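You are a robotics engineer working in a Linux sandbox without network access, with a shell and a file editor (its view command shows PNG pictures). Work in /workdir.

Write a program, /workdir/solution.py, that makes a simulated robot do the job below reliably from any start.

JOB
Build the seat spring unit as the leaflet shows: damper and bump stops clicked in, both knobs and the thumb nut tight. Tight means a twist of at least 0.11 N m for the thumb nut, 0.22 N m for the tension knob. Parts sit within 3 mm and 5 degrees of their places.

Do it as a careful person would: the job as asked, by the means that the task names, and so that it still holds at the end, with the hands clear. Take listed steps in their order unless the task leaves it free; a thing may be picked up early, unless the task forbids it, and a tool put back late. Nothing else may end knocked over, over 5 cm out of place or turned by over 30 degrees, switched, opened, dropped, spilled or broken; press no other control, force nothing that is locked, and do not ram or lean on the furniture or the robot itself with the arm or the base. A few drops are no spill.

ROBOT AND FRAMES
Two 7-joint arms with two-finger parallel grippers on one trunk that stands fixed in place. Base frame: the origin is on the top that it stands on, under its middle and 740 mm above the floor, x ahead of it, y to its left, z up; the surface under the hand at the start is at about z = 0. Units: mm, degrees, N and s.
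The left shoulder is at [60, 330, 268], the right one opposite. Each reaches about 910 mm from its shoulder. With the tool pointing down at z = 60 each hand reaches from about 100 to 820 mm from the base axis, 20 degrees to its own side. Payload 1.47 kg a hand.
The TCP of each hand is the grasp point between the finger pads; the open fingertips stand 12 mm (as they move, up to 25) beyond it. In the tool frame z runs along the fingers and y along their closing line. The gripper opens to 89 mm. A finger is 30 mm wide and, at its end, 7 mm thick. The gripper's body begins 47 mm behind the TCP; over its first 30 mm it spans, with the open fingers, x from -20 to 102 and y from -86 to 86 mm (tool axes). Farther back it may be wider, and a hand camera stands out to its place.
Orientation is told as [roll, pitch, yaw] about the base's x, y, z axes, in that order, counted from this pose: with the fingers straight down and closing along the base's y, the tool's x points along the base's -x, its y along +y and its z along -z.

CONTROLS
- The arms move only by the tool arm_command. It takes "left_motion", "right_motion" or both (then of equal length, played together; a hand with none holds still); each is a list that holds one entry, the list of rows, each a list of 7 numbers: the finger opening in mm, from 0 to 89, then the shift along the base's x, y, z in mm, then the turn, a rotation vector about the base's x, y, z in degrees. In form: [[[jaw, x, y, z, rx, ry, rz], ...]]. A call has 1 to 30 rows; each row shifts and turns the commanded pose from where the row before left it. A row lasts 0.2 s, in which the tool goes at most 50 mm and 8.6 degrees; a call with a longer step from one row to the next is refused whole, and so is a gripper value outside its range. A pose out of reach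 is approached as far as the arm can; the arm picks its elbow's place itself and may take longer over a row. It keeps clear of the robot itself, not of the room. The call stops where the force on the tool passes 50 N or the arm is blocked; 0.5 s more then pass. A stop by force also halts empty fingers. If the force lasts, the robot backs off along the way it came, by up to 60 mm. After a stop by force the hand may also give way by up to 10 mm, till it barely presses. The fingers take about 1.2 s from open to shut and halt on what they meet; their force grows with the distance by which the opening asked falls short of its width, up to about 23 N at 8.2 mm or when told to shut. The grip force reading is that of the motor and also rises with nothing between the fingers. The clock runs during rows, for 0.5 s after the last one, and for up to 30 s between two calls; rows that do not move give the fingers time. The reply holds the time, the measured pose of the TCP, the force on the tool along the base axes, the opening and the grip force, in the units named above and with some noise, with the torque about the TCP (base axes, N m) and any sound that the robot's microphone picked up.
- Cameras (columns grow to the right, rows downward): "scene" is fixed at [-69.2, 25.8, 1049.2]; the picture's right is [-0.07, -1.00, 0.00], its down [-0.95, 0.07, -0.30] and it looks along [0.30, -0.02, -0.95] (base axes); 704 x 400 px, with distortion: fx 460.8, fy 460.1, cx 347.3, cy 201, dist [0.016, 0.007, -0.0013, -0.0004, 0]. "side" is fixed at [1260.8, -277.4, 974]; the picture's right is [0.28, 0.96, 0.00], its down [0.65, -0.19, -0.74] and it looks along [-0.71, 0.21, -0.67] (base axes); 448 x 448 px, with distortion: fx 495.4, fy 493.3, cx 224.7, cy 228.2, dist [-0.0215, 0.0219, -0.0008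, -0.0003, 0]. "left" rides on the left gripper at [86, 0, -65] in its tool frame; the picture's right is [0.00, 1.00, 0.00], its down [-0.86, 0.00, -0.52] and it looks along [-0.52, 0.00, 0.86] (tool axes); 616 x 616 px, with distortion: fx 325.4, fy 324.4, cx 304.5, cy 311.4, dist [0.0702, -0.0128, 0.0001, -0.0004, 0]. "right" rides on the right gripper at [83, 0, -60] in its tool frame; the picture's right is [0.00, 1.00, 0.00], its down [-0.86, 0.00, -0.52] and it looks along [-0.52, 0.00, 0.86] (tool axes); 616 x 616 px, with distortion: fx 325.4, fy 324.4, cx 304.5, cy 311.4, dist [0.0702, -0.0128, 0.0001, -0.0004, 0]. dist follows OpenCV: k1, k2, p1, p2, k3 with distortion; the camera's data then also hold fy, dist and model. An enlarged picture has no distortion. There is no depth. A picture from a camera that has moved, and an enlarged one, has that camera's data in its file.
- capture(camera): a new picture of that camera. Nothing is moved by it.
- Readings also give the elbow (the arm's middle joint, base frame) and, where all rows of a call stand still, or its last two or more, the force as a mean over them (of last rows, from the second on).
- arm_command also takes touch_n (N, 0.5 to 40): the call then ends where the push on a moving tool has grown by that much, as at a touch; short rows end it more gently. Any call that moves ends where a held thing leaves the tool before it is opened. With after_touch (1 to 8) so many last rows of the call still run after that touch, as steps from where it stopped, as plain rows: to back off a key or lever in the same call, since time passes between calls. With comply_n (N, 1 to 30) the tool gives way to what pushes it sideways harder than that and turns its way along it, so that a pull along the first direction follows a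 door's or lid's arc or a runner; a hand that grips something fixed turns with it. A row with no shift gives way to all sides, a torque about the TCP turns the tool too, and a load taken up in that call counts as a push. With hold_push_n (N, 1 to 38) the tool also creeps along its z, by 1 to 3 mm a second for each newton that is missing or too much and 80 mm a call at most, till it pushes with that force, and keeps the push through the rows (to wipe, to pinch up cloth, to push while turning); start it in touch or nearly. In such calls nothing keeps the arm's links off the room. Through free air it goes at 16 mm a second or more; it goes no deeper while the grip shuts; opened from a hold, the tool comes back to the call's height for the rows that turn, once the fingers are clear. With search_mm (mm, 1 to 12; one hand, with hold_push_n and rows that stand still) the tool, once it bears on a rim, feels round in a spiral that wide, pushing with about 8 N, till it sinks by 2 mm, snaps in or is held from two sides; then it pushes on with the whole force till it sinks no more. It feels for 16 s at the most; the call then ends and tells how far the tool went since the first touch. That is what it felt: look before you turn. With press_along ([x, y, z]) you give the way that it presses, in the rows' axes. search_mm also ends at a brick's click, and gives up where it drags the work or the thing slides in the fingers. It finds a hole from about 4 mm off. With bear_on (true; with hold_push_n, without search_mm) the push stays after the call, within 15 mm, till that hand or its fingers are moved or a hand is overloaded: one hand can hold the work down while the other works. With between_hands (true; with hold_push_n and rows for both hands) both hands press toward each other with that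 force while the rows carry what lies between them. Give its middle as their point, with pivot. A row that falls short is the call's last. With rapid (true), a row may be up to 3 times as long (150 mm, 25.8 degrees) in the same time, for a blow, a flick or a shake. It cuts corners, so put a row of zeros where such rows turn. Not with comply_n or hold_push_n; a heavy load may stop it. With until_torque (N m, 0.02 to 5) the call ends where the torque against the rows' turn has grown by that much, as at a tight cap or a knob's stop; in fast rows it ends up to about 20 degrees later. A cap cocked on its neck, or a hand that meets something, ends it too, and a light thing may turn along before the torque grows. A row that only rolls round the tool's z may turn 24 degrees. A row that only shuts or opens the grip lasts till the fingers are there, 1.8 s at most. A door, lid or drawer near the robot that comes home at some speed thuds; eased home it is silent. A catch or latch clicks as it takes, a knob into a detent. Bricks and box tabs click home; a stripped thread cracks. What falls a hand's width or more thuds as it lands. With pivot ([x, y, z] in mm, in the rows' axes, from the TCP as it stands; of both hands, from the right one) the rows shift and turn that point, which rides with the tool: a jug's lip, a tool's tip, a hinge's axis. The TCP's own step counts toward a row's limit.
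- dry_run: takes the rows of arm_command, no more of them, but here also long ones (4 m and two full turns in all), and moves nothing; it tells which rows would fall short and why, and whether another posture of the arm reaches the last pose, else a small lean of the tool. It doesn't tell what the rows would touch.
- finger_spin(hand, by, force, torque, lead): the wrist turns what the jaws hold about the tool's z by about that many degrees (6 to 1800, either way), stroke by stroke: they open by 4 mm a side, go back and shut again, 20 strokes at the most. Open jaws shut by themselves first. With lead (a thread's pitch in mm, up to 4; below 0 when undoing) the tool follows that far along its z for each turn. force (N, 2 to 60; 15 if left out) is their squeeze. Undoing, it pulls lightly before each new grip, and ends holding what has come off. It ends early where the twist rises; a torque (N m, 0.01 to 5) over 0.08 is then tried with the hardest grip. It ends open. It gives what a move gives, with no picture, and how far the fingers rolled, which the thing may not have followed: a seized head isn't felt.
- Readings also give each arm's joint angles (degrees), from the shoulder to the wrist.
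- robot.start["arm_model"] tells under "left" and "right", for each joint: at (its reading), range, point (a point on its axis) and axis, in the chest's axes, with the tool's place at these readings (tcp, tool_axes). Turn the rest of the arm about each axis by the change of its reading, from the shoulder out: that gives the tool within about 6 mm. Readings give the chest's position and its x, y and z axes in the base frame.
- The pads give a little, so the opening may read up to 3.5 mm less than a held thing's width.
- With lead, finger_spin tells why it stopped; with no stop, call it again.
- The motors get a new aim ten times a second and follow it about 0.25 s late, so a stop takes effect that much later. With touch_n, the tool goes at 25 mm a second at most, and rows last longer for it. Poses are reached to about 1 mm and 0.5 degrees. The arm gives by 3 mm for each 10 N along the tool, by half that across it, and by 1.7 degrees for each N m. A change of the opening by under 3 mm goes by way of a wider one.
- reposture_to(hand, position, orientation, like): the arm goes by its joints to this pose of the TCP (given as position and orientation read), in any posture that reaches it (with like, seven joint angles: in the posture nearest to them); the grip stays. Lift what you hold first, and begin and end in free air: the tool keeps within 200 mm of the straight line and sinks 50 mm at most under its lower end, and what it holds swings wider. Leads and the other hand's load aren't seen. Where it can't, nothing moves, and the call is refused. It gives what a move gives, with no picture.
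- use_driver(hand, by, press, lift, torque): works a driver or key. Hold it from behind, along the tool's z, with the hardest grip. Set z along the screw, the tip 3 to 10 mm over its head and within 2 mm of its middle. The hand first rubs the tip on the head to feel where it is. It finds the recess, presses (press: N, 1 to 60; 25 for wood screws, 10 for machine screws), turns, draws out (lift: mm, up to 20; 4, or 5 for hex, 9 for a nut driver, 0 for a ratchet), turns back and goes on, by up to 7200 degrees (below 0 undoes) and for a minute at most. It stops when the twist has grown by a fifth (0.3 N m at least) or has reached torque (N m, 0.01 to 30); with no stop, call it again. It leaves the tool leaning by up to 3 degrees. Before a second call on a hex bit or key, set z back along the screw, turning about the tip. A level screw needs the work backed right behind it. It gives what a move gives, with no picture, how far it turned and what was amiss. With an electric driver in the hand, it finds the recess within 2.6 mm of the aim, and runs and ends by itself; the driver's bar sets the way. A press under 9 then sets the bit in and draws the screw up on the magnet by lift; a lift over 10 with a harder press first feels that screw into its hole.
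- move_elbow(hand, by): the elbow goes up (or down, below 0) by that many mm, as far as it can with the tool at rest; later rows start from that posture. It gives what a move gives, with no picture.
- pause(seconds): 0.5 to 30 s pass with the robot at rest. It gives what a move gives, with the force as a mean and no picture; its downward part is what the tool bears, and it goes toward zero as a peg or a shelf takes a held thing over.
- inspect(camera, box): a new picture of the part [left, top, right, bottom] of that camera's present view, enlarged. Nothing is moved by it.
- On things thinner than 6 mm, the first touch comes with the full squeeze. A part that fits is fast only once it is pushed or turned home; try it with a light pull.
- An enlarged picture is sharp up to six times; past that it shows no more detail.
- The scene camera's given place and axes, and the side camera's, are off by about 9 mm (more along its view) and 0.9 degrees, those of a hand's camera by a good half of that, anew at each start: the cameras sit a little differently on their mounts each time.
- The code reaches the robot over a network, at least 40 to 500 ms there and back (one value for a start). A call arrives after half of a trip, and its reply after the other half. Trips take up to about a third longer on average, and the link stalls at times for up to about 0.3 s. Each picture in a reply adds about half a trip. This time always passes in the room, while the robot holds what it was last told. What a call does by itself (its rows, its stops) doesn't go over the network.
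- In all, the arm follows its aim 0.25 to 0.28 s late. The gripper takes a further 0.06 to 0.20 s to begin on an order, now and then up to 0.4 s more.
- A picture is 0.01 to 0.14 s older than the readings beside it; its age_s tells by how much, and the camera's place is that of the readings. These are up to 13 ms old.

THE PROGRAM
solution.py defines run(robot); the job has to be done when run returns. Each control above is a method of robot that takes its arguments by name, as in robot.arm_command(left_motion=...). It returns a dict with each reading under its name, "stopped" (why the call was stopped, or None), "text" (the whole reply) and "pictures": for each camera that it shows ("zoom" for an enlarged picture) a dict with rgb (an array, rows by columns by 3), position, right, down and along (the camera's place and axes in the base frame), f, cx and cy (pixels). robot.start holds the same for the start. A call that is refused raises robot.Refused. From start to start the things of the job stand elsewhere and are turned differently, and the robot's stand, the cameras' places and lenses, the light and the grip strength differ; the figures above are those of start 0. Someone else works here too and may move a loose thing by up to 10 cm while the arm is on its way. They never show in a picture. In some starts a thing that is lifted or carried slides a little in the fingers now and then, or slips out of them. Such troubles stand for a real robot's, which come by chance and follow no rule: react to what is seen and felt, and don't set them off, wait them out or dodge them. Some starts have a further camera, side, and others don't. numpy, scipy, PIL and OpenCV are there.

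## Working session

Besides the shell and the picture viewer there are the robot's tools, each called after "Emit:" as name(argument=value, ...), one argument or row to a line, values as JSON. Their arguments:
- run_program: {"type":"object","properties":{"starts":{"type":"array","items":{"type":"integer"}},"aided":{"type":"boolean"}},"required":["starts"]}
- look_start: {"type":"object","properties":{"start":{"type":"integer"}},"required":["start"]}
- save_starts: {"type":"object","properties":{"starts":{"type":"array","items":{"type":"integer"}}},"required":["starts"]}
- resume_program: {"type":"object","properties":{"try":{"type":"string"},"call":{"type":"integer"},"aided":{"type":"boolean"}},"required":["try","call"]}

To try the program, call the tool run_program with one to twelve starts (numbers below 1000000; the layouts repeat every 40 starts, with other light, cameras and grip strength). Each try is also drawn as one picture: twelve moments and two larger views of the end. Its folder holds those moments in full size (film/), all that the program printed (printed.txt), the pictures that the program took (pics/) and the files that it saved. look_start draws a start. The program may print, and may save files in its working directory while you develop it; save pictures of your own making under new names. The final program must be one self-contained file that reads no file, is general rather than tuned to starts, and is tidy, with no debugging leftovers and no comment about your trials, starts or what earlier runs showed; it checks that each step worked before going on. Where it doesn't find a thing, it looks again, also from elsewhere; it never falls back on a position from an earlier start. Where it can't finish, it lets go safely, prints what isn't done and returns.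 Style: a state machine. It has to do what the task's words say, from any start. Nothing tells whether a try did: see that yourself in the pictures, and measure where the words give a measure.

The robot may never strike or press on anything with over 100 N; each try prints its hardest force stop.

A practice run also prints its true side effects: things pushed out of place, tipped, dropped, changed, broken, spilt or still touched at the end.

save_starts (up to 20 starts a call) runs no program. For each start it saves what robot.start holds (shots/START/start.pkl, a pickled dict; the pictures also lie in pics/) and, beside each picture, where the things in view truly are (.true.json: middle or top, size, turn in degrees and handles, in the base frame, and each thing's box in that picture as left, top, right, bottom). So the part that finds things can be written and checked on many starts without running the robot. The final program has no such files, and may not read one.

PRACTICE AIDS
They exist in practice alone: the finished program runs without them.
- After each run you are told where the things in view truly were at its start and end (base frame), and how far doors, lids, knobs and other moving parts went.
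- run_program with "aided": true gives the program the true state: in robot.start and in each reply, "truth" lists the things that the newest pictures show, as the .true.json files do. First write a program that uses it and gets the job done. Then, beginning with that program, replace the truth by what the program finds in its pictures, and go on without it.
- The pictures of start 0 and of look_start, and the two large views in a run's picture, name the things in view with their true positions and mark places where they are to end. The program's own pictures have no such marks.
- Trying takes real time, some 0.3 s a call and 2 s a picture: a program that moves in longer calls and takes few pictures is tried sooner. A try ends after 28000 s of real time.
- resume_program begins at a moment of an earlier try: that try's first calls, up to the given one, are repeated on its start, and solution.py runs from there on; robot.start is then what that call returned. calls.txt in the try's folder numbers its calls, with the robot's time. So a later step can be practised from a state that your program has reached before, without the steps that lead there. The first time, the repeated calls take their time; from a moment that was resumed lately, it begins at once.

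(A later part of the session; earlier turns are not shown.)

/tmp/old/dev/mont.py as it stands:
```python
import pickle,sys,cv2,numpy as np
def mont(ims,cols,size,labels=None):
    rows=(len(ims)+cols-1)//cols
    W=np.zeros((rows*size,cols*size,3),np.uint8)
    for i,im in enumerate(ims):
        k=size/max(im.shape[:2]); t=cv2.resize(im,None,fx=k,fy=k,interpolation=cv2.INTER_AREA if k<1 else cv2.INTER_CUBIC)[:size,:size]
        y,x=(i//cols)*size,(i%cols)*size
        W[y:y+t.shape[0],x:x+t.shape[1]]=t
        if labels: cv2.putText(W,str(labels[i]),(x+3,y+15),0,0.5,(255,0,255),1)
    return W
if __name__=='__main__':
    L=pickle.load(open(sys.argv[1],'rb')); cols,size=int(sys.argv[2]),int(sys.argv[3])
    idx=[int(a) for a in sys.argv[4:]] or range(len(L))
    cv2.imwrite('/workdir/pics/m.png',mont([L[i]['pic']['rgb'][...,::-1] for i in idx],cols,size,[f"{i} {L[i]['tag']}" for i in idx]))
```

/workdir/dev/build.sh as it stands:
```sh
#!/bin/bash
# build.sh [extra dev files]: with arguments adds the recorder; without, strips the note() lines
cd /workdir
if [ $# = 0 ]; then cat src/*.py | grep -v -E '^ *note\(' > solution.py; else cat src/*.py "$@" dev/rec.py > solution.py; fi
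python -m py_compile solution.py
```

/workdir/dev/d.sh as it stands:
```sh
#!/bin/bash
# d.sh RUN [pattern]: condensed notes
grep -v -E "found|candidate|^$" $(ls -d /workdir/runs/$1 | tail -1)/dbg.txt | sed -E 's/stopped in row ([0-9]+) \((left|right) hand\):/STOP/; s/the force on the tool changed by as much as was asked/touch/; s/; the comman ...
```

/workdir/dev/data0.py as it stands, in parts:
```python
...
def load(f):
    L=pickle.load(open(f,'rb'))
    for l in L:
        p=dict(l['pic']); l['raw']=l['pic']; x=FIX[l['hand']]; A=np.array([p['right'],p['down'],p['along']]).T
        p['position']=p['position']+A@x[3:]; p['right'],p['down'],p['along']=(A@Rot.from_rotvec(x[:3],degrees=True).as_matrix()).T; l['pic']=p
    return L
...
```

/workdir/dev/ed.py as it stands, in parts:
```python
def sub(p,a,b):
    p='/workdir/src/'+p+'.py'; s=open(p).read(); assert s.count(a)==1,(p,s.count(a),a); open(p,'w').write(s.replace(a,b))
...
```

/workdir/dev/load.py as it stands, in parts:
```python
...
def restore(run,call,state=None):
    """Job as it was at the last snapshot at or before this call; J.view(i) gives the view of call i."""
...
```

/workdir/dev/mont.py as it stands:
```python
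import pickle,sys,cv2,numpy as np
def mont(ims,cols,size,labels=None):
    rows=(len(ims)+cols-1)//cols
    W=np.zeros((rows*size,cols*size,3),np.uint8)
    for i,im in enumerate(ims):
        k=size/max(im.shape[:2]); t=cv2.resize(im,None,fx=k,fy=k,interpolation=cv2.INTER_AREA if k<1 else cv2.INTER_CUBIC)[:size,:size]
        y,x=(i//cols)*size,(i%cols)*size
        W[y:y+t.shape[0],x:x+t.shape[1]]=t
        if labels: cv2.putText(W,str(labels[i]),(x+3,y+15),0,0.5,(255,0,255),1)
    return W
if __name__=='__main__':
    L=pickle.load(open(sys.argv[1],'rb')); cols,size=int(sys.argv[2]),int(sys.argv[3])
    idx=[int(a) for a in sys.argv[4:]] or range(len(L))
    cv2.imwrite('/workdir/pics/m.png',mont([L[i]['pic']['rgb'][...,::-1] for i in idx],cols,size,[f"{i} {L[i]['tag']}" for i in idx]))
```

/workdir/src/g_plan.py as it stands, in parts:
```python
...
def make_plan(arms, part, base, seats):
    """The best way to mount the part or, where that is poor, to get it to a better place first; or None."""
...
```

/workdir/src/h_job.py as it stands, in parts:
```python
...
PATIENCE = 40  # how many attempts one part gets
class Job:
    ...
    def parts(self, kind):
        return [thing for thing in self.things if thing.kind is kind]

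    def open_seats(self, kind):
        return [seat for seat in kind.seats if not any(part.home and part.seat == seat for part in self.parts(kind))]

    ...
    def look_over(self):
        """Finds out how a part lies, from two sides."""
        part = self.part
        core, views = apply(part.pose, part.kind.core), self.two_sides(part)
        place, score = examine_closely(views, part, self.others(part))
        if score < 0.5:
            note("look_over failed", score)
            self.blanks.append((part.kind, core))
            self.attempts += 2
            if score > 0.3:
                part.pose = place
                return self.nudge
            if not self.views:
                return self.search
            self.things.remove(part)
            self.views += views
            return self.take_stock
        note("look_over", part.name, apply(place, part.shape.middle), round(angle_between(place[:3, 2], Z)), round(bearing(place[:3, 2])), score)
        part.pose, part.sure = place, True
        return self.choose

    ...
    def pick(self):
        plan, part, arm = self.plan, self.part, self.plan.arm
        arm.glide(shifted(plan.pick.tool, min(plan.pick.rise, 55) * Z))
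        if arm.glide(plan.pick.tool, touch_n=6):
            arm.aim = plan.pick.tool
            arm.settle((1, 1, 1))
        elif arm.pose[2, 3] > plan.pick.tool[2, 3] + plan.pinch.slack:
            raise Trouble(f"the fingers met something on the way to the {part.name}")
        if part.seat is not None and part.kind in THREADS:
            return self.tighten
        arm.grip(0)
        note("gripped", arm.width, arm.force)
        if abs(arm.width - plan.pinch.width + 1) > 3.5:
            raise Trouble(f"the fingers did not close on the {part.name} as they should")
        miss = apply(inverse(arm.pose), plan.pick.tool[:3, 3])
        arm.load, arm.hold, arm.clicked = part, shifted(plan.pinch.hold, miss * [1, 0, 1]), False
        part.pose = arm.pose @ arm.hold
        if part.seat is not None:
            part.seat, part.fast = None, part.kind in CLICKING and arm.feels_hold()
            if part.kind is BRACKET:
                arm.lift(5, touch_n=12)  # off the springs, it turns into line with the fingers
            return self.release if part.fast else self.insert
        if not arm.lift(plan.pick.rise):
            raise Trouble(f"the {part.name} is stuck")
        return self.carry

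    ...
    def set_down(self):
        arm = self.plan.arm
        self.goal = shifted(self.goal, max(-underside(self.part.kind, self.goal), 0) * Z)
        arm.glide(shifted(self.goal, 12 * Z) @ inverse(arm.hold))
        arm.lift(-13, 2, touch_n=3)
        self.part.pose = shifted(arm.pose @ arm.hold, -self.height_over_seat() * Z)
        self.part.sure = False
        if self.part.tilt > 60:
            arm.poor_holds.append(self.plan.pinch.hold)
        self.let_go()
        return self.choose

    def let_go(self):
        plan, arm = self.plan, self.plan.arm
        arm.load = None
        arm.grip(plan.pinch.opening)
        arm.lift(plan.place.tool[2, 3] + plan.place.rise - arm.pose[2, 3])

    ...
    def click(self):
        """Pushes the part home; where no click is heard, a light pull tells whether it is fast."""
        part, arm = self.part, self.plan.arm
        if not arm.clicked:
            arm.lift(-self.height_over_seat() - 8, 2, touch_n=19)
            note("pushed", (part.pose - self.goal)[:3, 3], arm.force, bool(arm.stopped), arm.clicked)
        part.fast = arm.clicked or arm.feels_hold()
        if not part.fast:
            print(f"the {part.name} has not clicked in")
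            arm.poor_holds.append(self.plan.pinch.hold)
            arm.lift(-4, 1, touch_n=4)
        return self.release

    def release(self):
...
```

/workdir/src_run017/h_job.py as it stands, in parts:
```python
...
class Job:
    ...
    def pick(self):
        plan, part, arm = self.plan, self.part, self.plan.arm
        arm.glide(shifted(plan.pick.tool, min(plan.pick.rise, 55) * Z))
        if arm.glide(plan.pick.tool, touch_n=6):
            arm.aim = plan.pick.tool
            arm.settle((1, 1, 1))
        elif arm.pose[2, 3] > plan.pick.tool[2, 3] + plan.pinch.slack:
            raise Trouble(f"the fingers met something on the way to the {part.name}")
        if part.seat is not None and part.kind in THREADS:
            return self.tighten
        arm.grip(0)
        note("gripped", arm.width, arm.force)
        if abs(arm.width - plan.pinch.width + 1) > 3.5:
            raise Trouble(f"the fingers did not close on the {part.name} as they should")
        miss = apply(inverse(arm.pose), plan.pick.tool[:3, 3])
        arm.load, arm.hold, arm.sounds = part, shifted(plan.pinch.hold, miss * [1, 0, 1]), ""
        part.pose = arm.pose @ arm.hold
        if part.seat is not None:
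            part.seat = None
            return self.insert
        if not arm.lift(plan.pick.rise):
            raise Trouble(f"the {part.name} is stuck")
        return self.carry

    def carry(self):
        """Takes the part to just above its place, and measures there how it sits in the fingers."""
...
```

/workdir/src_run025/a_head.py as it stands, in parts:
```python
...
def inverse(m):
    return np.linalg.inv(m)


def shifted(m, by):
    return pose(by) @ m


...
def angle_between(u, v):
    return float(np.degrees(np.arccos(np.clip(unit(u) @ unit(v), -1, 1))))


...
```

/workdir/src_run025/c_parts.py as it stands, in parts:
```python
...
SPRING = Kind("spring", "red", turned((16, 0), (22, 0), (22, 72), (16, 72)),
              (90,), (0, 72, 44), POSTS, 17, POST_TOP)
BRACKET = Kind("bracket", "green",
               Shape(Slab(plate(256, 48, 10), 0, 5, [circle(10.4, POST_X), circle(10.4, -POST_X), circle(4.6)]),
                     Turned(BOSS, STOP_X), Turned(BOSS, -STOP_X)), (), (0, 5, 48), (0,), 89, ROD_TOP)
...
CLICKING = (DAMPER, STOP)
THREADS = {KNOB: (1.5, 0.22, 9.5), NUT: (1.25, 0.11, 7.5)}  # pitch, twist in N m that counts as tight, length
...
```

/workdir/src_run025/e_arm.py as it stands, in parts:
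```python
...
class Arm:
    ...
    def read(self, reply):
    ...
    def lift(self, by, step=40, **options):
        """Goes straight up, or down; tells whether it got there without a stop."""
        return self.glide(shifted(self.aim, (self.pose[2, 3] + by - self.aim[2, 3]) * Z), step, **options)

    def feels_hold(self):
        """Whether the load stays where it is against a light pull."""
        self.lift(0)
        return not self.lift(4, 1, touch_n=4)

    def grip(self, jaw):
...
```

```bash
cd /workdir && python - <<'E'
exec(open('dev/ed.py').read())
sub('h_job','''            part.seat, part.fast = None, part.kind in CLICKING and arm.feels_hold()
            if part.kind is BRACKET:
                arm.lift(5, touch_n=12)  # off the springs, it turns into line with the fingers
            return self.release if part.fast else self.insert
''','''            part.seat = None
            if part.kind is BRACKET:
                arm.lift(5, touch_n=12)  # off the springs, it turns into line with the fingers
            elif part.kind in CLICKING:
                arm.pulls_free()
            return self.insert
''')
sub('h_job','''        """Pushes the part home; where no click is heard, a light pull tells whether it is fast."""
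''','''        """Pushes the part home. Where time after time no click is heard, a light pull tells whether it is fast."""
''')
sub('h_job','''        part.fast = arm.clicked or arm.feels_hold()
        if not part.fast:
            print(f"the {part.name} has not clicked in")
            arm.poor_holds.append(self.plan.pinch.hold)
            arm.lift(-4, 1, touch_n=4)
        return self.release
''','''        if not arm.clicked and self.attempts > PATIENCE / 2:
            part.fast = not arm.pulls_free()
            arm.lift(-4, 1, touch_n=4)
        if not arm.clicked and not part.fast:
            print(f"the {part.name} has not clicked in")
            arm.poor_holds.append(self.plan.pinch.hold)
        return self.release
''')
sub('h_job','''        self.let_go()
        self.part.seat = self.plan.seat
        self.part.pose = shifted(self.goal, THREADS[self.part.kind][2] * Z) if self.part.kind in THREADS else self.goal
        return self.check
''','''        part = self.part
        self.let_go()
        part.seat, part.fast = self.plan.seat, part.kind in CLICKING and (part.fast or self.plan.arm.clicked)
        part.pose = shifted(self.goal, THREADS[part.kind][2] * Z) if part.kind in THREADS else self.goal
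        return self.check
''')
sub('e_arm','''    def feels_hold(self):
        """Whether the load stays where it is against a light pull."""
        self.lift(0)
        return not self.lift(4, 1, touch_n=4)
''','''    def pulls_free(self):
        """Pulls lightly at the load and tells whether it came along."""
        self.lift(0)
        return self.lift(4, 1, touch_n=4)
''')
E
sed -n 112,185p src/e_arm.py; bash dev/d.sh 028_start142 200 | awk -F'[[ ]' '$2>=300' | grep -v -E "base|found " | head -90
```

```text
        start = robot.start
        chest = frame(start["chest position"], start["chest axes"])
        self.robot, self.name, self.things, self.side = robot, name, things, 1 if name == "left" else -1
        self.chain = Chain(start["arm_model"][name], chest, self.side)
        self.column = Thing("arm's foot", COLUMN, pose(self.chain.shoulder * [1, 1, 0]))
        things.append(self.column)
        self.other, self.load, self.hold, self.jaw, self.clicked = None, None, None, WIDE, False
        self.read(start)
        picture = start["pictures"][name]
        camera = frame(picture["position"], [picture[axis] for axis in ("right", "down", "along")])
        self.aim, self.mount, self.white = self.pose, inverse(self.pose) @ camera, np.ones(3)
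        self.parked, self.keep_out, self.barred, self.poor_holds = False, self.outline(), [], []
        self.ground = None  # the outline of the part of the table on which the things stood at first

    def read(self, reply):
        roll, pitch, yaw = reply[f"{self.name}_orientation"]
        self.pose = tool_pose(reply[f"{self.name}_position"], yaw, pitch, roll)
        self.joints = np.radians(reply[f"{self.name}_joint angles"])
        self.width, self.text, self.stopped = reply[f"{self.name}_width"], reply["text"], reply["stopped"]
        heard = str(reply.get("heard"))
        self.clicked = (self.clicked or "snap" in heard) and "pop" not in heard
        if self.load:
            self.load.pose = self.pose @ self.hold

    def call(self, control, **arguments):
        try:
            self.read(getattr(self.robot, control)(**arguments))
        except self.robot.Refused as refusal:
            raise Declined(f"{control} was refused: {refusal}") from refusal
        if self.load and (self.width < 8 or "left the tool" in str(self.stopped)):
            self.load = None
            raise Slipped("the part slipped out of the fingers")

    # Moving

    def rows(self, goal, step=40, turn=7):
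        """Rows that take the aim straight to the goal."""
        shift, rotation = goal[:3, 3] - self.aim[:3, 3], turn_between(self.aim, goal)
        count = int(np.ceil(max(np.linalg.norm(shift) / step, np.linalg.norm(rotation) / turn, 1e-6)))
        return [[float(self.jaw), *(shift / count).tolist(), *(rotation / count).tolist()]] * count

    def still(self, count):
        return [[float(self.jaw)] + [0.0] * 6] * count

    def play(self, rows, **options):
        """Plays the rows; tells whether they all ran."""
        for first in range(0, len(rows), 30):
            self.call("arm_command", **{f"{self.name}_motion": [rows[first:first + 30]]}, **options)
            if self.stopped:
                break
        return not self.stopped

    def glide(self, goal, step=40, **options):
        """Goes straight to the goal; tells whether it got there without a stop."""
        arrived = self.play(self.rows(goal, step) + self.still(1), **options)
        near = np.linalg.norm(goal[:3, 3] - self.pose[:3, 3]) < 4
        if arrived and not near and "out of reach" in self.text:
            self.barred.append(self.joints)
            arrived = False
        self.aim = goal if arrived and near else self.pose
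        return arrived

    def settle(self, axes=(1, 1, 0)):
        """Makes up for what the tool, or its load, is off its aim; the arm takes its aims in whole millimetres."""
        point = self.hold[:3, 3] if self.load else np.zeros(3)
        for _ in range(2):
            miss = np.clip(apply(self.aim, point) - apply(self.pose, point), -6, 6) * axes
            if abs(miss).max() > 0.7:
                self.play([[float(self.jaw), *np.round(miss).tolist(), 0.0, 0.0, 0.0]] + self.still(2))

    def lift(self, by, step=40, **options):
        """Goes straight up, or down; tells whether it got there without a stop."""
        return self.glide(shifted(self.aim, (self.pose[2, 3] + by - self.aim[2, 3]) * Z), step, **options)

[300 671s] seen [551.1 8.4 6.3] [-0.1 0.8 0.] 17 0.94
[303 678s] gripped 29.6 [1.2 0. 1.3]
[308 684s] held [-0.1 0.2 -0.6] [-0. -0.4 0.] 0.95 29.6
[310 686s] over [-0.5 0.2 121.1] [0.4 -0.2 -0.]
[311 690s] down [-0.9 0.3 47.2] [0.1 0.5 -0.7] False False
[314 693s] check [0.2 0.2 -0.5] 0.99
[314 693s] plan spring right 100 3.9 lean 30 drop 0 roll 0.0
[317 707s] seen [860.5 -187. 0.] [-0.7 -0. -0.] 0 0.89
[322 717s] gripped 0.0 [0.1 -1. 0.3]
[322 717s] TROUBLE pick the fingers did not close on the spring as they should
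[327 724s] again [('spring', array([904. , -228.8, 36.]), 0)]
[327 724s] missing [] 1
[332 734s] look_over spring [904.4 -229.2 36.] 0 152 0.87
[332 734s] plan spring right 100 4.8 lean 30 drop 0 roll 0.0
[338 764s] seen [850.5 -299.8 -0.] [0. 0.2 -0.] 0 0.89
[341 771s] gripped 43.2 [-0.4 0.5 0.]
[344 775s] declined [762.9 -165.1 227.9] [12.3 35.9 0. 74.1 5. 49.1 -8.9]
[345 778s] TROUBLE carry the part slipped out of the fingers
[356 794s] missing ['spring'] 3
[379 850s] again [('spring', array([820.9, -187. , 22.]), 90)]
[379 850s] missing [] 11
[384 864s] look_over spring [822.3 -186.9 22.] 90 -76 0.78
[384 864s] plan spring right 100 7.3 lean 52 drop 0 roll 0.0
[387 880s] seen [904.3 -229.1 0.] [-0.1 0. 0.] 0 0.77
[392 890s] gripped 43.2 [0.5 -0.9 0.4]
[397 896s] held [0. -0.4 1.1] [0.4 0.1 0.5] 0.87 42.5
[399 898s] over [-0.1 -0.2 116.] [-0.2 -0.1 0.1]
[400 904s] down [0.7 -0.4 -0.3] [0.1 0. -0.4] False False
[403 907s] check [0.7 -0.7 -3.3] 0.71
[403 907s] plan spring right -100 8.3 lean 70 drop 0 roll 0.0
[408 923s] seen [830. -222. 22.] [-0.8 -0.1 -0.] 90 0.8
[411 930s] gripped 43.7 [1.1 -0.2 0.]
[414 937s] INJECTED DROP spring [763.3 -199.6 214.2] 1.0
[414 937s] TROUBLE carry dropped on purpose
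[427 954s] again [('spring', array([796. , -267.9, 22.]), 90)]
[427 954s] missing [] 5
[433 972s] look_over spring [796.4 -267.1 22.] 90 121 0.78
[433 972s] nudge spring [796.4 -267.1 22.] ('right', np.float64(10.3), array([17.5, -29.2, 0.]))
[447 1029s] again [('spring', array([814.3, -291.2, 22.]), 90)]
[447 1029s] missing [] 3
[453 1042s] look_over spring [814.8 -291.7 21.3] 90 121 0.76
[453 1042s] nudge spring [814.8 -291.7 21.3] ('right', np.float64(14.9), array([17.5, -29.2, 0.]))
[467 1098s] again [('spring', array([829.5, -316.8, 22.]), 90)]
[467 1098s] missing [] 3
[473 1112s] look_over spring [830. -316.3 22.] 90 121 0.78
[473 1112s] nudge spring [830. -316.3 22.] None
[477 1148s] again [('spring', array([829.4, -316.3, 20.9]), 91)]
[477 1148s] missing [] 2
[483 1161s] look_over spring [829.6 -316.2 21.4] 90 121 0.74
[483 1161s] nudge spring [829.6 -316.2 21.4] None
[487 1197s] again [('spring', array([829.8, -316.6, 20.8]), 91)]
[487 1197s] missing [] 2
[493 1210s] look_over spring [829.8 -315.9 20.] 91 -59 0.76
[493 1210s] nudge spring [829.8 -315.9 20.] None
[497 1247s] again [('spring', array([830.3, -316.2, 20.2]), 91)]
[497 1247s] missing [] 2
[503 1258s] look_over spring [829.5 -316.3 22.] 90 121 0.77
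[503 1258s] nudge spring [829.5 -316.3 22.] None
[507 1294s] again [('spring', array([830.3, -317.6, 20.3]), 90)]
[507 1294s] missing [] 2
[513 1307s] look_over spring [829.8 -316.4 20.4] 89 121 0.77
[513 1307s] nudge spring [829.8 -316.4 20.4] None
[517 1344s] again [('spring', array([829.9, -316.5, 20.5]), 89)]
[517 1344s] missing [] 2
[523 1358s] look_over spring [829.6 -316.2 22.] 90 -59 0.8
[523 1358s] nudge spring [829.6 -316.2 22.] None
```

```bash
cd /workdir && cat src/g_plan.py
```

```text
# ---------------------------------------------------------------- planning how to hold a part

GAP = 12  # how much wider than a part the fingers stand at least while they pass it
LEANS = either_way(4, 8, 16, 24, 30, 38, 45, 52, 60, 70, 90, 120, 135, 150)
CUP_RIM, KNOB_LOBES, BOSS_BAND = (0, 5, 50), (12, 22, 43.3), (5, 24, 17.6)  # further bands that the fingers may take
DROPS = {CUP: (0, 12, 24, 30, 36, 42, 48), SPRING: (0, 10, 20)}  # how far a part may be left to slide down its post


@dataclass
class Pinch:
    """A way to hold a part: the part's pose in the tool's frame, the opening, and how poor a hold it is."""
    hold: np.ndarray
    width: float
    cost: float
    slack: float = 2.0  # how far short of it the fingers may stop and still get a grip
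    roll: float = 0.0  # how far the closing fingers tip the part over, for a hand that cannot stand level

    @property
    def opening(self):
        """How wide the fingers stand while they pass the part."""
        return self.width + GAP + abs(self.roll) / 2

    @property
    def before(self):
        """The part's pose in the tool's frame before the fingers close."""
        pivot = (finger_tip(self.width) - 6) * Z
        return pose(pivot, self.roll * self.hold[:3, 0]) @ shifted(self.hold, -pivot)

    def tipped(self, places):
        """The part's poses once the fingers have closed on it at these places."""
        return places @ inverse(self.before) @ self.hold


@dataclass
class Station:
    """Where the hand takes or leaves a part, how high above that it hovers first, and in which posture."""
    tool: np.ndarray
    rise: float
    joints: np.ndarray
    drop: float
    cost: float


@dataclass
class Plan:
    arm: Arm
    pinch: Pinch
    pick: Station
    place: Station
    seat: float  # None where the part is only set down elsewhere on the table

    @property
    def cost(self):
        own = self.pinch.cost + self.pick.cost + self.place.cost
        return own + 0.3 * self.arm.parked + self.arm.distrust(self.pinch.hold)


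def only_pads_touch(kind, pinch):
    part = [Thing(kind.name, kind.shape, pinch.hold)]
    tests = [(finger_spheres(pinch.width + gap), 0.8) for gap in (GAP, 3)] + [(hand_spheres(pinch.width), 2.5)]
    return all(clearance(part, spheres[None, :, :3], spheres[:, 3])[0] > least for spheres, least in tests)


def round_pinches(band, floor, leans=LEANS, depths=(2, 4, 6, 8, 10, 13, 16)):
    """Holds on a round band, with the hand leaning about the closing line; the fingers end above the floor."""
    low, high, width = band
    tip, found = finger_tip(width), []
    for lean, depth in itertools.product(leans, depths):
        middle = high - 2 if abs(lean) < 40 else low + 2 if abs(lean) > 140 else (low + high) / 2
        for aside in either_way(6, 11) if lean else (0,):
            tool = pose(middle * Z, (180 + lean) * Y) @ pose([aside, 0, depth - tip])
            line = apply(inverse(tool), np.arange(low + 0.25, high, 0.5)[:, None] * Z)
            line = line[(abs(line[:, 0]) < 14) & (line[:, 2] < tip - 1.5)]
            if len(line) >= 10 and (abs(lean) > 40 or apply(tool, tip * Z)[2] > floor):
                bite = tip - line[:, 2].min()
                cost = min(abs(lean), 60) / 12 + max(14 - len(line) / 2, 0) / 5 + max(8 - bite, 0) / 4 + abs(aside) / 16
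                found.append(Pinch(inverse(tool), width, cost))
    return found


def bracket_pinches():
    """Holds across the bracket with the hand leaning along it, and holds on a boss with the hand leaning across it."""
    found = []
    for along, lean, bite in itertools.product(either_way(8, 16, 24), either_way(5, 10), (15, 11, 8, 4.9)):
        depth = bite - 2.5 - 15 * np.sin(np.radians(abs(lean)))
        tool = pose([along, 0, 2.5], (180 + lean) * Y) @ pose((depth - finger_tip(48)) * Z)
        found.append(Pinch(inverse(tool), 48, abs(along) / 8 + abs(lean) / 4 + (15 - bite) / 6, max(bite - 4.5, 2)))
    for lean, turn in itertools.product(either_way(8, 16, 24, 30, 38, 45), (90, 65, 115)):
        for pinch in round_pinches(BOSS_BAND, 5, [lean]):
            for boss in (STOP_X, -STOP_X):
                hold = pinch.hold @ inverse(pose(boss * X, turn * Z))
                found.append(Pinch(hold, pinch.width, 6 + 2 * pinch.cost + abs(turn - 90) / 15, 5))
    return found


@functools.cache
def families(kind):
    """The holds on this kind of part, best first, in groups that have the hand turned in the same way."""
    floor = kind.band[0] - 3 * (kind in THREADS)
    found = bracket_pinches() if kind is BRACKET else round_pinches(kind.band, floor)
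    if kind is CUP:
        found += [Pinch(pinch.hold, pinch.width, pinch.cost + 3) for pinch in round_pinches(CUP_RIM, -9)]
    if kind is KNOB:
        found += [Pinch(pinch.hold @ pose(turn=30 * Z), pinch.width, pinch.cost + 4)
                  for pinch in round_pinches(KNOB_LOBES, floor)]
    if kind is SPRING:
        found += [Pinch(pinch.hold @ pose(turn=twist * Z), pinch.width, pinch.cost + 8 + abs(roll) / 4, roll=roll)
                  for roll in (15, -15, 27, -27) for twist in (0, 5, -5)
                  for pinch in round_pinches(kind.band, floor, either_way(16, 20, 24, 30), [9 + 0.4 * abs(roll)])]
    groups = {}
    for pinch in sorted(found, key=lambda pinch: pinch.cost):
        group = groups.setdefault((pinch.width, pinch.roll, *np.round(pinch.hold[:3, :3], 2).flat), [])
        if all(np.linalg.norm(pinch.hold - other.hold) > 2.9 for other in group) and only_pads_touch(kind, pinch):
            group.append(pinch)
    return [group for group in groups.values() if group]


def promising(arms, part, seats=()):
    """Gives (least cost, hold, arm), cheapest first, for holds with which an arm gets to the part and to a seat."""
    groups = itertools.product(families(part.kind), arms)
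    queue = [(group[0].cost, n, group, arm) for n, (group, arm) in enumerate(groups)]
    heapq.heapify(queue)
    serial, places = itertools.count(len(queue)), spins(part.kind, part.pose, False)
    while queue:
        cost, _, entry, arm = heapq.heappop(queue)
        if isinstance(entry, Pinch):
            yield cost, entry, arm
            continue
        extra = 0.3 * arm.parked
        for target in (entry[0].tipped(places), *([np.concatenate(seats)] if seats else [])):
            tools = upright_tools(target, entry[0]) if extra < np.inf else ()
            extra += arm.ease(pose(20 * Z) @ tools) if len(tools) else np.inf
        for pinch in entry if extra < np.inf else ():
            heapq.heappush(queue, (pinch.cost + extra, next(serial), pinch, arm))


def upright_tools(places, pinch):
    """Those tool poses for the part at the places in which the fingers close level and do not point up."""
    tools = places @ inverse(pinch.hold)
    return tools[(abs(tools[:, 2, 1]) < 0.27 + abs(pinch.roll) / 100) & (tools[:, 2, 2] < 0.05)]


def spins(kind, place, free):
    """The part's pose turned about its own axis in all the ways that look the same to the fingers."""
    step = 180 if kind is BRACKET else 60 if kind is KNOB and not free else 15
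    if step == 15 and np.linalg.norm(place[2, :2]) > 0.1:
        place = place @ pose(turn=bearing(place[2]) * Z)
    ends = [place] + [place @ pose(kind.shape.high[2] * Z, 180 * Y)] * (kind in (SPRING, BUFFER) and not free)
    return np.array([end @ pose(turn=angle * Z) for end in ends for angle in range(0, 360, step)])


def stations(arm, part, pinch, places, rise, drops=(0,), beside=()):
    """The tool poses that have the part at one of the places and can be reached from straight above.

    The hand hovers higher by the rise. It may come close to the things beside the place.
    """
    tools, opening, found = upright_tools(places, pinch), pinch.opening, []
    hand, highest = arm.hand(opening), pose(drops[-1] * Z) @ tools
    tools = tools[(np.minimum(arm.lowest(highest, opening), arm.lowest(highest, pinch.width)) > 0)]
    things = [thing for thing in arm.things if thing is not part]
    if len(tools):
        tools = tools[clearance(things, placed(pose(drops[-1] * Z) @ tools, hand), hand[:, 3], 1) > 0.8]
    if not len(tools):
        return []
    joints, fine = arm.chain.solve(pose(rise * Z) @ tools)
    tools, joints = tools[fine], joints[fine]
    if not len(tools):
        return []
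    lifts = np.unique(np.r_[drops, rise * np.array([0, 0.1, 0.22, 0.36, 0.55, 0.75, 1])])
    ladder = np.concatenate([pose(lift * Z) @ tools for lift in lifts])
    postures, fine = arm.chain.solve(ladder, np.tile(joints, (len(lifts), 1)))
    far = np.where(fine, arm.room(postures, opening, [thing for thing in things if thing not in beside]), -1)
    near = np.minimum(far, arm.room(postures, opening, [thing for thing in things if thing in beside], 8))
    far, near = far.reshape(len(lifts), -1), near.reshape(len(lifts), -1)
    strain = arm.strain(postures).reshape(len(lifts), -1).max(0)
    for drop in drops:
        free, touching = far[lifts >= drop].min(0), near[lifts >= drop].min(0) < (3 if drop else 0.8)
        cost = strain + 12 / np.maximum(free, 1) + drop / 30
        cost += np.maximum(8 - near[lifts >= drop + 12].min(0, initial=8), 0) / 4
        cost += np.maximum(3 - near[lifts >= drop].min(0), 0) * (2 if part.kind in CLICKING else 0.5)
        found += [Station(tools[k], rise, joints[k], drop, cost[k]) for k in np.flatnonzero(~touching & (free >= 1.5))]
    return found


def cheaper(*options):
    return min((option for option in options if option), key=lambda option: option.cost, default=None)


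def assembly(things):
    return [thing for thing in things if thing.shape is BASE or thing.seat is not None]


def pick_station(arm, part, pinch, places=None):
    places = pinch.tipped(spins(part.kind, part.pose, False) if places is None else places)
    if part.seat is not None:
        rise = 25 if part.kind in THREADS else max(POST_TOP + 12 - part.pose[2, 3], 45)
        return cheaper(*stations(arm, part, pinch, places, rise, beside=assembly(arm.things)))
    beside = [thing for thing in arm.things if thing.shape is {DAMPER: RACK, BRACKET: REST}.get(part.kind)]
    if pinch.roll:
        return cheaper(*stations(arm, part, pinch, places, 35, beside=[t for t in arm.things if t.shape is LEAFLET]))
    return cheaper(*stations(arm, part, pinch, places, max(100 - part.top, 80), beside=beside))


def on_seat(kind, base, seat):
    return spins(kind, base.pose @ pose([seat, 0, kind.height]), True)


def seat_station(arm, part, pinch, places):
    rise, drops = POST_TOP + 12 - part.kind.height, DROPS.get(part.kind, (0,))
    return cheaper(*stations(arm, part, pinch, places, rise, drops, assembly(arm.things)))


def plan_mounting(arms, part, base, seats, limit):
    """The best way to take the part straight to one of the seats, if it may cost less than the limit; or None."""
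    kind, best = part.kind, None
    for least, pinch, arm in promising(arms, part, [on_seat(kind, base, seat) for seat in seats]):
        if least + 1 >= (min(best.cost, limit) if best else limit):
            break
        pick = pick_station(arm, part, pinch)
        for seat in seats if pick else ():
            place = seat_station(arm, part, pinch, on_seat(kind, base, seat))
            best = cheaper(best, place and Plan(arm, pinch, pick, place, seat))
    return best


def plan_regrip(arms, part):
    """The best way to take hold again of a part that is on its post or in its hole, or None."""
    kind, best = part.kind, None
    for least, pinch, arm in promising(arms, part):
        if best and least + 1 >= best.cost:
            break
        slant = angle_between(pinch.hold[:3, 2], -Z) * (kind in THREADS)
        pick = slant < 5 and pick_station(arm, part, pinch)
        if pick and kind in THREADS:
            pick.cost += slant / 2 + flat_distance(pick.tool[:3, 3], part.middle)
            best = cheaper(best, Plan(arm, pinch, pick, pick, part.seat))
        elif pick:
            pick.cost += 10 * (kind is BRACKET and pinch.width < 30)
            home = shifted(pick.tool @ pinch.hold, (kind.height - part.pose[2, 3]) * Z)
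            place = seat_station(arm, part, pinch, home[None])
            best = cheaper(best, place and Plan(arm, pinch, pick, place, part.seat))
    return best


def spot_costs(arms, spots, things):
    """How poor these places on the table are for the arms to take a part from: cramped, or hard to reach."""
    spots = spots * [1, 1, 0]
    gaps = np.min([clearance(things, spots[:, None] + height * Z, np.zeros(1), 90) for height in (10, 90, 170)], 0)
    reach = np.min([abs(flat_distance(spots, arm.chain.shoulder) - 450) for arm in arms], 0)
    outside = np.maximum(polygon_distance(arms[0].ground, spots[:, :2]), 0)
    return (90 - gaps) / 20 + np.maximum(40 - gaps, 0) / 10 + np.maximum(reach - 130, 0) / 30 + outside / 10


def sector(place):
    """In which twelfth of the circle the top of a lying part points."""
    return round(bearing(place[:, 2]) / 30) % 12


def righting_costs(arms, part, places):
    """For each sector, what it costs to take the part up from these places with a hold that can turn it upward."""
    costs, tilt = np.full(12, 25.0), angle_between(places[0, :3, 2], Z)
    for arm, group in itertools.product(arms, families(part.kind)):
        if 28 < tilt - angle_between(group[0].hold[:3, 2], -Z) < 55 and not group[0].roll:
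            clear = (pinch for pinch in group if (arm.lowest(upright_tools(places, pinch), pinch.width) > 0).any())
            for pinch in itertools.islice(clear, 1):
                for pick in stations(arm, part, pinch, places, 80):
                    k = sector(pick.tool @ pinch.hold)
                    costs[k] = min(costs[k], pick.cost)
    return costs


class Landing:
    """A way to leave a part on the table: at one spot and with one tilt, but with any heading."""

    def __init__(self, arms, part, spot, tilt, cost):
        self.arms, self.part, self.spot, self.tilt, self.cost = arms, part, spot, tilt, cost

    def places(self):
        kind, others = self.part.kind, [thing for thing in self.arms[0].things if thing is not self.part]
        headings = range(0, 360, 30) if self.tilt % 180 else range(0, 180, 15) if kind is BRACKET else (0,)
        places = np.array([resting(kind, self.spot, self.tilt, heading) for heading in headings])
        places = places[clearance(others, placed(places, kind.shape.spheres), np.ones(1)) > 15]
        return np.reshape([spins(kind, place, True) for place in places], (-1, 4, 4))

    def onward_costs(self):
        lies = self.tilt % 180 and self.tilt in self.part.kind.tilts
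        return righting_costs(self.arms, self.part, self.places) if lies else np.zeros(12)


def landings(arm, part, takers):
    """The ways to leave the part on the table where one of the takers gets at it well, the cheapest first."""
    kind, others, found = part.kind, [thing for thing in arm.things if thing is not part], []
    spots = GRID[::10, ::10].reshape(-1, 2)
    spots = np.c_[spots, np.zeros(len(spots))][polygon_distance(arm.ground, spots) < 0]
    costs = 0.75 * spot_costs(takers, spots, others) + 0.25 * spot_costs([arm], spots, others)
    costs += np.linalg.norm(spots - part.middle, axis=1) / 500
    ways = [(0, 3.0 * (kind is STOP))] + [(tilt, 2.0 + tilt / 15) for tilt in (25, 50) if kind is CUP]
    ways += [(tilt, 3.0 + tilt / 20 + 20 * (tilt > part.tilt + 25)) for tilt in kind.tilts
             if tilt < part.tilt + 25 or arm.load]
    for _ in range(12 if kind is BRACKET else 4):
        k = costs.argmin()
        found += [Landing([arm, arm.other], part, spots[k], tilt, costs[k] + extra) for tilt, extra in ways]
        costs[flat_distance(spots, spots[k]) < (1 if kind is BRACKET else 50)] = np.inf
    return sorted(found, key=lambda landing: landing.cost)


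def table_station(arm, part, pinch, ways):
    """The best of these ways to set the part down on the table, or None."""
    best = None
    for landing in ways:
        if best and landing.cost + 1 > best.cost:
            break
        for place in stations(arm, part, pinch, landing.places, 100):
            place.cost += landing.cost + landing.onward_costs[sector(place.tool @ pinch.hold)]
            best = cheaper(best, place)
    return best


def plan_relay(arms, part, base, seats):
    """The best way to set the part down where, and how, it can be taken for mounting; or None."""
    plain, best = families(part.kind)[0][0], None
    takers = [arm for arm in arms
              if any(seat_station(arm, part, plain, on_seat(part.kind, base, seat)) for seat in seats)] or arms
    ways = {arm: landings(arm, part, takers) for arm in arms}
    for least, pinch, arm in promising(arms, part):
        if best and least + min(best.place.cost, 5) + 1 > best.cost:
            break
        pick = pick_station(arm, part, pinch)
        place = pick and table_station(arm, part, pinch, ways[arm])
        best = cheaper(best, place and Plan(arm, pinch, pick, place, None))
    return best


def make_plan(arms, part, base, seats):
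    """The best way to mount the part or, where that is poor, to get it to a better place first; or None."""
    direct = plan_mounting(arms, part, base, seats, 8)
    if direct and direct.cost < 8:
        return direct
    relay = plan_relay(arms, part, base, seats)
    direct = plan_mounting(arms, part, base, seats, relay.cost + 4 if relay else np.inf)
    return relay if relay and (not direct or relay.cost + 4 < direct.cost) else direct


def pushes(arms, part, others):
    """Gives (cost, way, length) for the ways in which the part is free to slide, also straight along the base."""
    lengths, base = np.arange(0, 101, 10), assembly(others)[0]
    around = apply(pose(turn=bearing(part.pose[:, 2]) * Z), np.c_[circle(1, count=16), np.zeros(16)])
    for way in (*around, base.pose[:3, 0], -base.pose[:3, 0]):
        slides = np.array([shifted(part.pose, length * way + 3 * Z) for length in lengths])
        gaps = clearance(others, placed(slides, part.shape.spheres), np.zeros(1), 3)
        free = lengths[np.logical_and.accumulate(gaps > min(gaps[0], 0) - 4)][3:]
        if len(free):
            costs = spot_costs(arms, part.middle + free[:, None] * way, others) + free / 50
            yield costs.min(), way, free[costs.argmin()]


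def plan_push(arm, part, tool, way, length, cost):
    """The plan to push the part so far along the way, with the shut fingers in line with this pose; or None."""
    others, hand = [thing for thing in arm.things if thing is not part], arm.hand(0)
    starts = np.array([shifted(tool, -back * way) for back in range(12, 120, 3)])
    start = starts[np.argmax(clearance([part], placed(starts, hand), hand[:, 3], 5) > 4)]
    end, rise = shifted(start, (length + 4) * way), max(170 - tool[2, 3], 40)
    down, up = (np.linspace(at, shifted(at, rise * Z), 9) for at in (start, end))
    path = np.r_[down[::-1], np.linspace(start, end, 12), up]
    if min(clearance(others, placed(path, hand), hand[:, 3], 2).min(), arm.lowest(path, 0).min()) < 1.5:
        return None
    joints, fine = arm.chain.solve(path)
    if not fine.all() or abs(np.diff(joints, axis=0)).max() > 0.5:
        return None
    if min(arm.room(joints[:9], 0).min(), arm.room(joints, 0, others).min()) < 1.5:
        return None
    stations = [Station(at, rise, joints[0], 0, arm.strain(joints).max() / 2) for at in (start, end)]
    return Plan(arm, Pinch(inverse(start) @ part.pose, 0, cost), *stations, None)


def plan_nudge(arms, part):
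    """The best way to push the part to where it has more room, or None."""
    others, best, tries = [thing for thing in arms[0].things if thing is not part], None, []
    floor, core = underside(part.kind, part.pose), apply(part.pose, part.kind.core)
    leans = [*itertools.product(either_way(18, 35, 55), either_way(12)), *((0, roll) for roll in (25, -25, 50, -50))]
    hand = arms[0].hand(0)
    for (cost, way, length), yaw, lean in itertools.product(pushes(arms, part, others), range(0, 360, 30), leans):
        tool = tool_pose((0, 0, 0), bearing(way) + yaw, *lean)
        lowest = placed(tool[None], finger_spheres(0))[..., 2].min() - 3.5
        tool = shifted(tool, np.r_[(core - apply(tool, (finger_tip(0) - 4) * Z))[:2], floor + 3 - lowest])
        asides = np.array(either_way(6, 12) if yaw % 180 == 90 else (0,))  # a finger's flat also pushes off centre
        tools = np.array([shifted(tool, aside * np.cross(way, Z)) for aside in asides])
        free = clearance(others, placed(tools, hand), hand[:, 3], 2) > 1.5
        tries += [(cost + np.hypot(*lean) / 25 + abs(aside) / 6, tool, way, length)
                  for aside, tool in zip(asides[free], tools[free])]
    for (cost, *push), arm in itertools.product(sorted(tries, key=lambda entry: entry[0]), arms):
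        if best and cost + 2 > best.cost:
            break
        best = cheaper(best, plan_push(arm, part, *push, cost))
    return best
```

View /workdir/runs/028_start142/film.png

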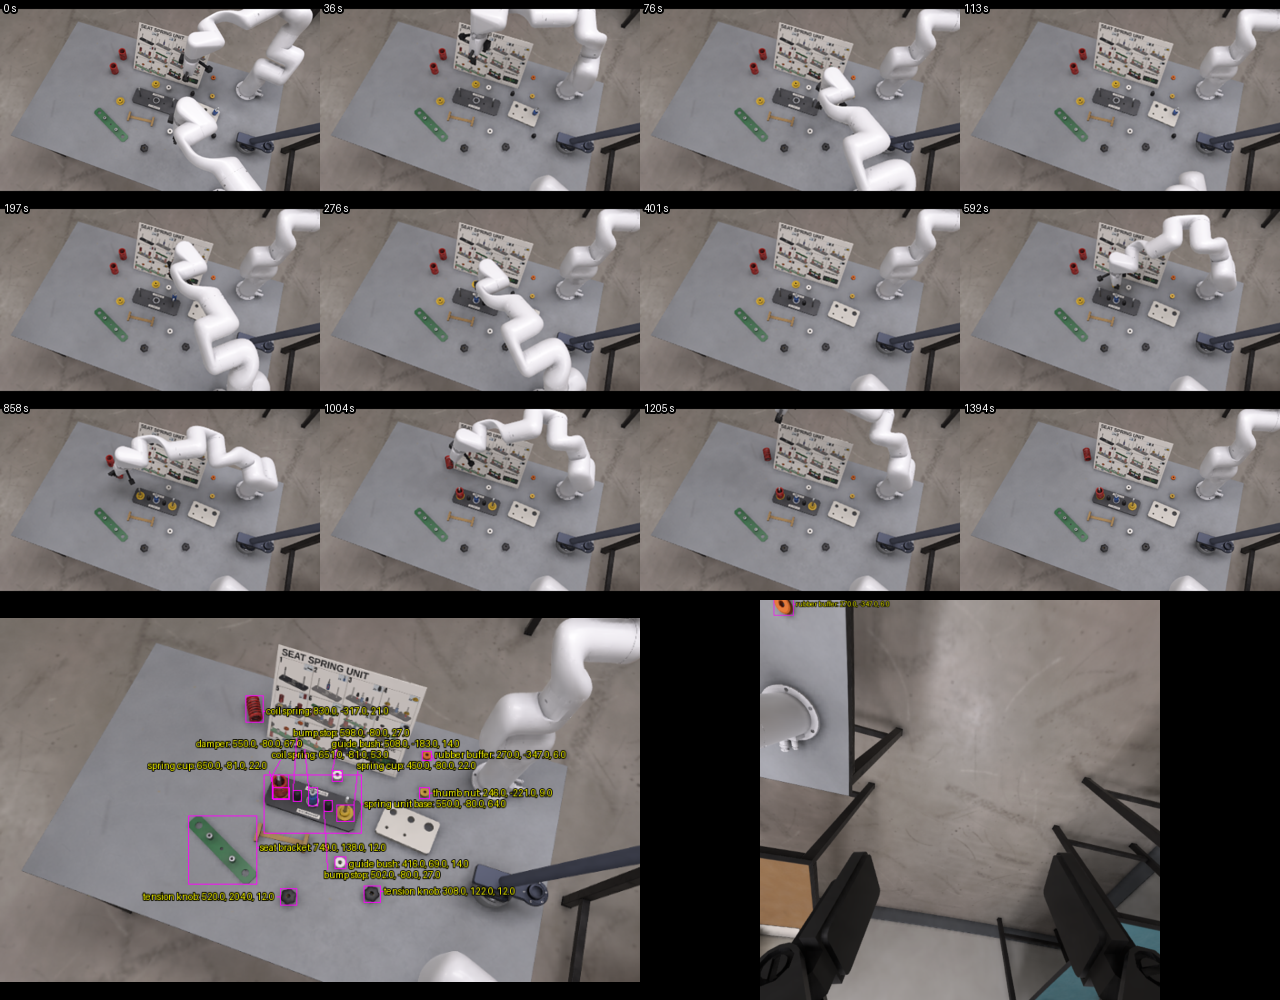

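```bash
cd /workdir && export OMP_NUM_THREADS=1 && bash dev/build.sh dev/dbg.py && cat dev/load.py | head -70
```

```text
import pickle,sys,time,glob,os
for f in sorted(glob.glob('/workdir/src/*.py')): exec(compile(open(f).read(),f,'exec'))
np.set_printoptions(precision=1,suppress=True,linewidth=200)
sys.path.insert(0,'/workdir/dev')
from mont import mont
TRUTH=pickle.load(open('/workdir/truth_all.pkl','rb'))
class Replay:
    class Refused(Exception): pass
    def __init__(s,d):
        if not os.path.isdir(d): d=sorted(glob.glob(f'/workdir/runs/{d}'))[-1]
        s.d=d; s.log=pickle.load(open(d+'/log.pkl','rb')); s.i=0; s.layout=int(d.split('start')[-1].split('_')[0])%40
        files=sorted(glob.glob(d+'/pics/*.png'),key=lambda f:int(os.path.basename(f).split('_')[0])); s.files={}
        later=[f for f in files if not os.path.basename(f).startswith('000')]
        for i,(n,k,r) in enumerate(s.log):
            if i and 'pictures' in r and r['pictures']: s.files[i]=later.pop(0) if later else None
        s.start=s.log[0][2]
        for c,p in s.start['pictures'].items(): p['rgb']=np.zeros((616,616,3),np.uint8)
    def pic(s,i):
        (c,p),=s.log[i][2]['pictures'].items(); p=dict(p); p['rgb']=cv2.imread(s.files[i])[...,::-1]; return c,p
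    def __getattr__(s,name):
        def f(**k):
            s.i+=1; n,kk,r=s.log[s.i]
            assert n==name,(s.i,n,name)
            if 'refused' in r: raise s.Refused(r['refused'])
            if s.i in s.files: c,p=s.pic(s.i); r=dict(r,pictures={c:p})
            return r
        return f
    def views(s,only=None):
        s.arms={h:Arm(s,h,[]) for h in HANDS}; V=[]
        for i,(n,k,r) in enumerate(s.log):
            if 'left_position' in r:
                for a in s.arms.values(): a.read(r)
            if i in s.files and (only is None or i in only): v=View(s.pic(i)[1],s.arms[k['camera']]); v.i=i; V.append(v)
        return V
    def truth(s):
        T={}
        for n,k,r in s.log:
            for t in r.get('truth',[]): T[(t['name'],tuple(t['centre']))]=t
        return list(T.values())
def show(ims,cols,size,labels=None,name='m'): cv2.imwrite(f'/workdir/pics/{name}.png',mont([np.ascontiguousarray(i[...,::-1]) if i.ndim==3 else cv2.cvtColor(i,cv2.COLOR_GRAY2BGR) for i in ims],cols,size,labels))
def overlay(v,things,crop=False,size=600,gamma=.75):
    im=(255*(v.rgb/255.)**gamma).astype(np.uint8); P=np.vstack([np.zeros((0,2))]+[Outline(v,sh,pl).pixels for sh,pl in things]); lo=np.zeros(2,int)
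    if crop and len(P): lo=np.maximum(P.min(0)-15,0).astype(int); hi=np.minimum(P.max(0)+15,v.size).astype(int); im=im[lo[1]:hi[1],lo[0]:hi[0]]
    k=size/max(im.shape[:2]); im=cv2.resize(im,None,fx=k,fy=k,interpolation=cv2.INTER_CUBIC)
    for p in (P-lo+.5)*k-.5: cv2.circle(im,(int(p[0]*16),int(p[1]*16)),10,(255,0,255),-1,cv2.LINE_AA,4)
    return im
def note(*a): pass
def restore(run,call,state=None):
    """Job as it was at the last snapshot at or before this call; J.view(i) gives the view of call i."""
    R=Replay(run); S=[s for s in pickle.load(open(R.d+'/snap.pkl','rb')) if s['call']<=call and state in(None,s['state'])][-1]; J=Job(R)
    K={k.name:k for k in LEAFLET_ORDER}; SH=dict(base=BASE,leaflet=LEAFLET,rack=RACK,rest=REST); del J.things[4:]
    for n,p,seat,home,sure,fast in S['things'][4:]: J.things.append(Thing(n,K[n].shape if n in K else SH[n],p,K.get(n),seat,fast,home,sure))
    J.base=[t for t in J.things if t.name=='base'][0]; J.part=None if S['part'] is None else J.things[S['part']]; J.goal=S['goal']; J.R=R; J.S=S
    def at(i):
        r=[r for _,_,r in R.log[:i+1] if 'left_position' in r][-1]
        for a in J.arms: a.read(r); a.aim=a.pose; a.keep_out=a.outline()
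    def view(i): at(i); return View(R.pic(i)[1],J.arms[HANDS.index(R.log[i][1]['camera'])])
    for a,(m,w,h,j,p,l) in zip(J.arms,S['arms']): a.mount,a.white,a.hold,a.jaw,a.parked=m,w,h,j,p
    S0=[s for s in pickle.load(open(R.d+'/snap.pkl','rb')) if s['state']=='choose'][:1]
    for a in J.arms*len(S0): a.ground=cv2.convexHull(np.float32([t[1][:2,3] for t in S0[0]['things'][4:] if t[0]!='leaflet']))[:,0].astype(float)
    J.view=view; J.views=[view(i) for i in S['views'] if R.files.get(i)]; at(S['call']); return J
```

```bash
cd /workdir && export OMP_NUM_THREADS=1 && cat > /tmp/t1.py <<'E'
exec(open('/workdir/dev/load.py').read())
for call in (433,453,473):
  J=restore('028_start142',call,'choose')
  part=[p for p in J.parts(SPRING) if not p.home][0]
  print(call,part.middle,part.tilt)
  for lim in (0.27,0.52,0.72):
    def upright_tools(places, pinch):
        tools = places @ inverse(pinch.hold)
        return tools[(abs(tools[:, 2, 1]) < lim + abs(pinch.roll) / 100) & (tools[:, 2, 2] < 0.05)]
    t=time.time(); p=make_plan(J.arms,part,J.base,J.open_seats(SPRING))
    print(' ',lim,p and (p.arm.name,p.seat,round(p.cost,1),round(angle_between(p.pinch.hold[:3,2],-Z)),p.pinch.roll,p.pick.tool[:3,1].round(2)),round(time.time()-t,1))
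E
python /tmp/t1.py
```

```text
433 [ 796.4 -267.1   22. ] 90.0000068542363
  0.27 None 19.0
  0.52 None 16.2
  0.72 None 17.0
453 [ 814.8 -291.7   21.3] 89.97016343538125
  0.27 None 18.5
  0.52 None 18.7
  0.72 None 17.3
473 [ 830.  -316.3   22. ] 90.00001583791705
  0.27 None 16.3
  0.52 None 17.6
  0.72 None 17.8
```

```bash
cd /workdir && for r in 143 147 148; do echo == $r; bash dev/d.sh 028_start$r 190 | grep -B5 -A5 "was refused" | cut -c1-190; done; echo == 150; bash dev/d.sh 028_start150 170 | grep -B8 -A14 "TROUBLE \(pick\|carry the part\)" | grep -v base
```

```text
== 143
== 147
== 148
== 150
[233 427s] over [0.5 -0.1 39.3] [0.1 -0. -0.]
[234 430s] down [-0.9 0.5 -0.2] [0. 0.4 -1.7] False False
[237 433s] check [-0.3 0.6 0.9] 0.74
[237 433s] askew -0.08
[237 433s] plan guide bush right 100 2.0 lean 0 drop 0 roll 0.0
[242 443s] seen [190. 48.7 0.] [0.5 -0.5 -0.] 0 0.95
[247 452s] gripped 0.0 [0.2 -0.2 -0.8]
[247 452s] TROUBLE pick the fingers did not close on the guide bush as they should
[254 461s] again [('guide bush', array([155.6, -7.7, 14.]), 0)]
[254 461s] missing [] 2
[258 469s] look_over guide bush [155.9 -7.9 14.] 0 -31 0.95
[258 469s] plan guide bush left 100 2.3 lean 0 drop 0 roll 0.0
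[265 495s] seen [270.3 -104.3 0.] [0.4 0.3 0.] 0 0.92
[269 503s] gripped 28.6 [0.8 0.7 -0.4]
[274 508s] held [-0.1 -0.2 -0.6] [-0. -0.4 -0.] 0.9 28.6
[276 510s] over [-0.4 0.5 54.8] [0.2 0. -0.2]
[277 513s] down [-0.1 -0.1 0.7] [3.1 7.3 2.3] False False
[280 516s] check [-0.6 -0. 0.9] 0.91
[280 516s] plan guide bush left -100 2.4 lean 0 drop 0 roll 0.0
[283 520s] seen [156.2 -7.9 -0.] [0.3 0. 0.] 0 0.86
--
[314 568s] over [0. -0.4 25.] [0.1 0. 0.1]
[315 570s] down [-0.5 0.4 8.3] [1.8 1.7 -1.9] False False
[318 572s] check [-0.4 -0.2 -0.7] 0.93
[318 572s] plan tension knob left 100 1.6 lean 0 drop 0 roll 0.0
[322 578s] plan tension knob left -100 3.4 lean 16 drop 0 roll 0.0
[325 583s] seen [224.7 -232.9 0.] [0.2 0.6 0.] 0 0.79
[329 590s] gripped 38.8 [0.3 0.4 -0.1]
[332 596s] TROUBLE carry the part slipped out of the fingers
[336 600s] check [-2.4 -1. -2.1] 0.19
[341 608s] check again [-1.6 -0.2 -2.5] 0.11
[349 620s] again [('tension knob', array([334.6, -116.8, 11.6]), 180)]
[349 620s] missing [] 4
[354 644s] look_over tension knob [334.2 -116.7 11.6] 180 -16 0.68
[354 644s] plan tension knob left None 16.9 lean 120 drop 0 roll 0.0
[359 684s] seen [333.7 -116.1 23.2] [-0.6 0.7 0.] 180 0.6
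[367 698s] look_over tension knob [334.5 -116.6 11.6] 180 -28 0.69
[367 698s] plan tension knob left None 16.8 lean 120 drop 0 roll 0.0
[372 738s] seen [333.6 -116.2 23.2] [-0.9 0.4 0.] 180 0.59
[377 747s] gripped 38.8 [-0.2 -0.1 0.1]
[382 754s] held [1.4 -0.2 -0.6] [-0.8 -0.8 0.5] 0.89 38.8
[391 768s] look_over tension knob [255.9 -109.2 19.6] 90 90 0.72
[391 768s] plan tension knob left -100 10.2 lean 52 drop 0 roll 0.0
```

```bash
cd /workdir && bash dev/build.sh dev/dbg.py
```

```text
(no output)
```

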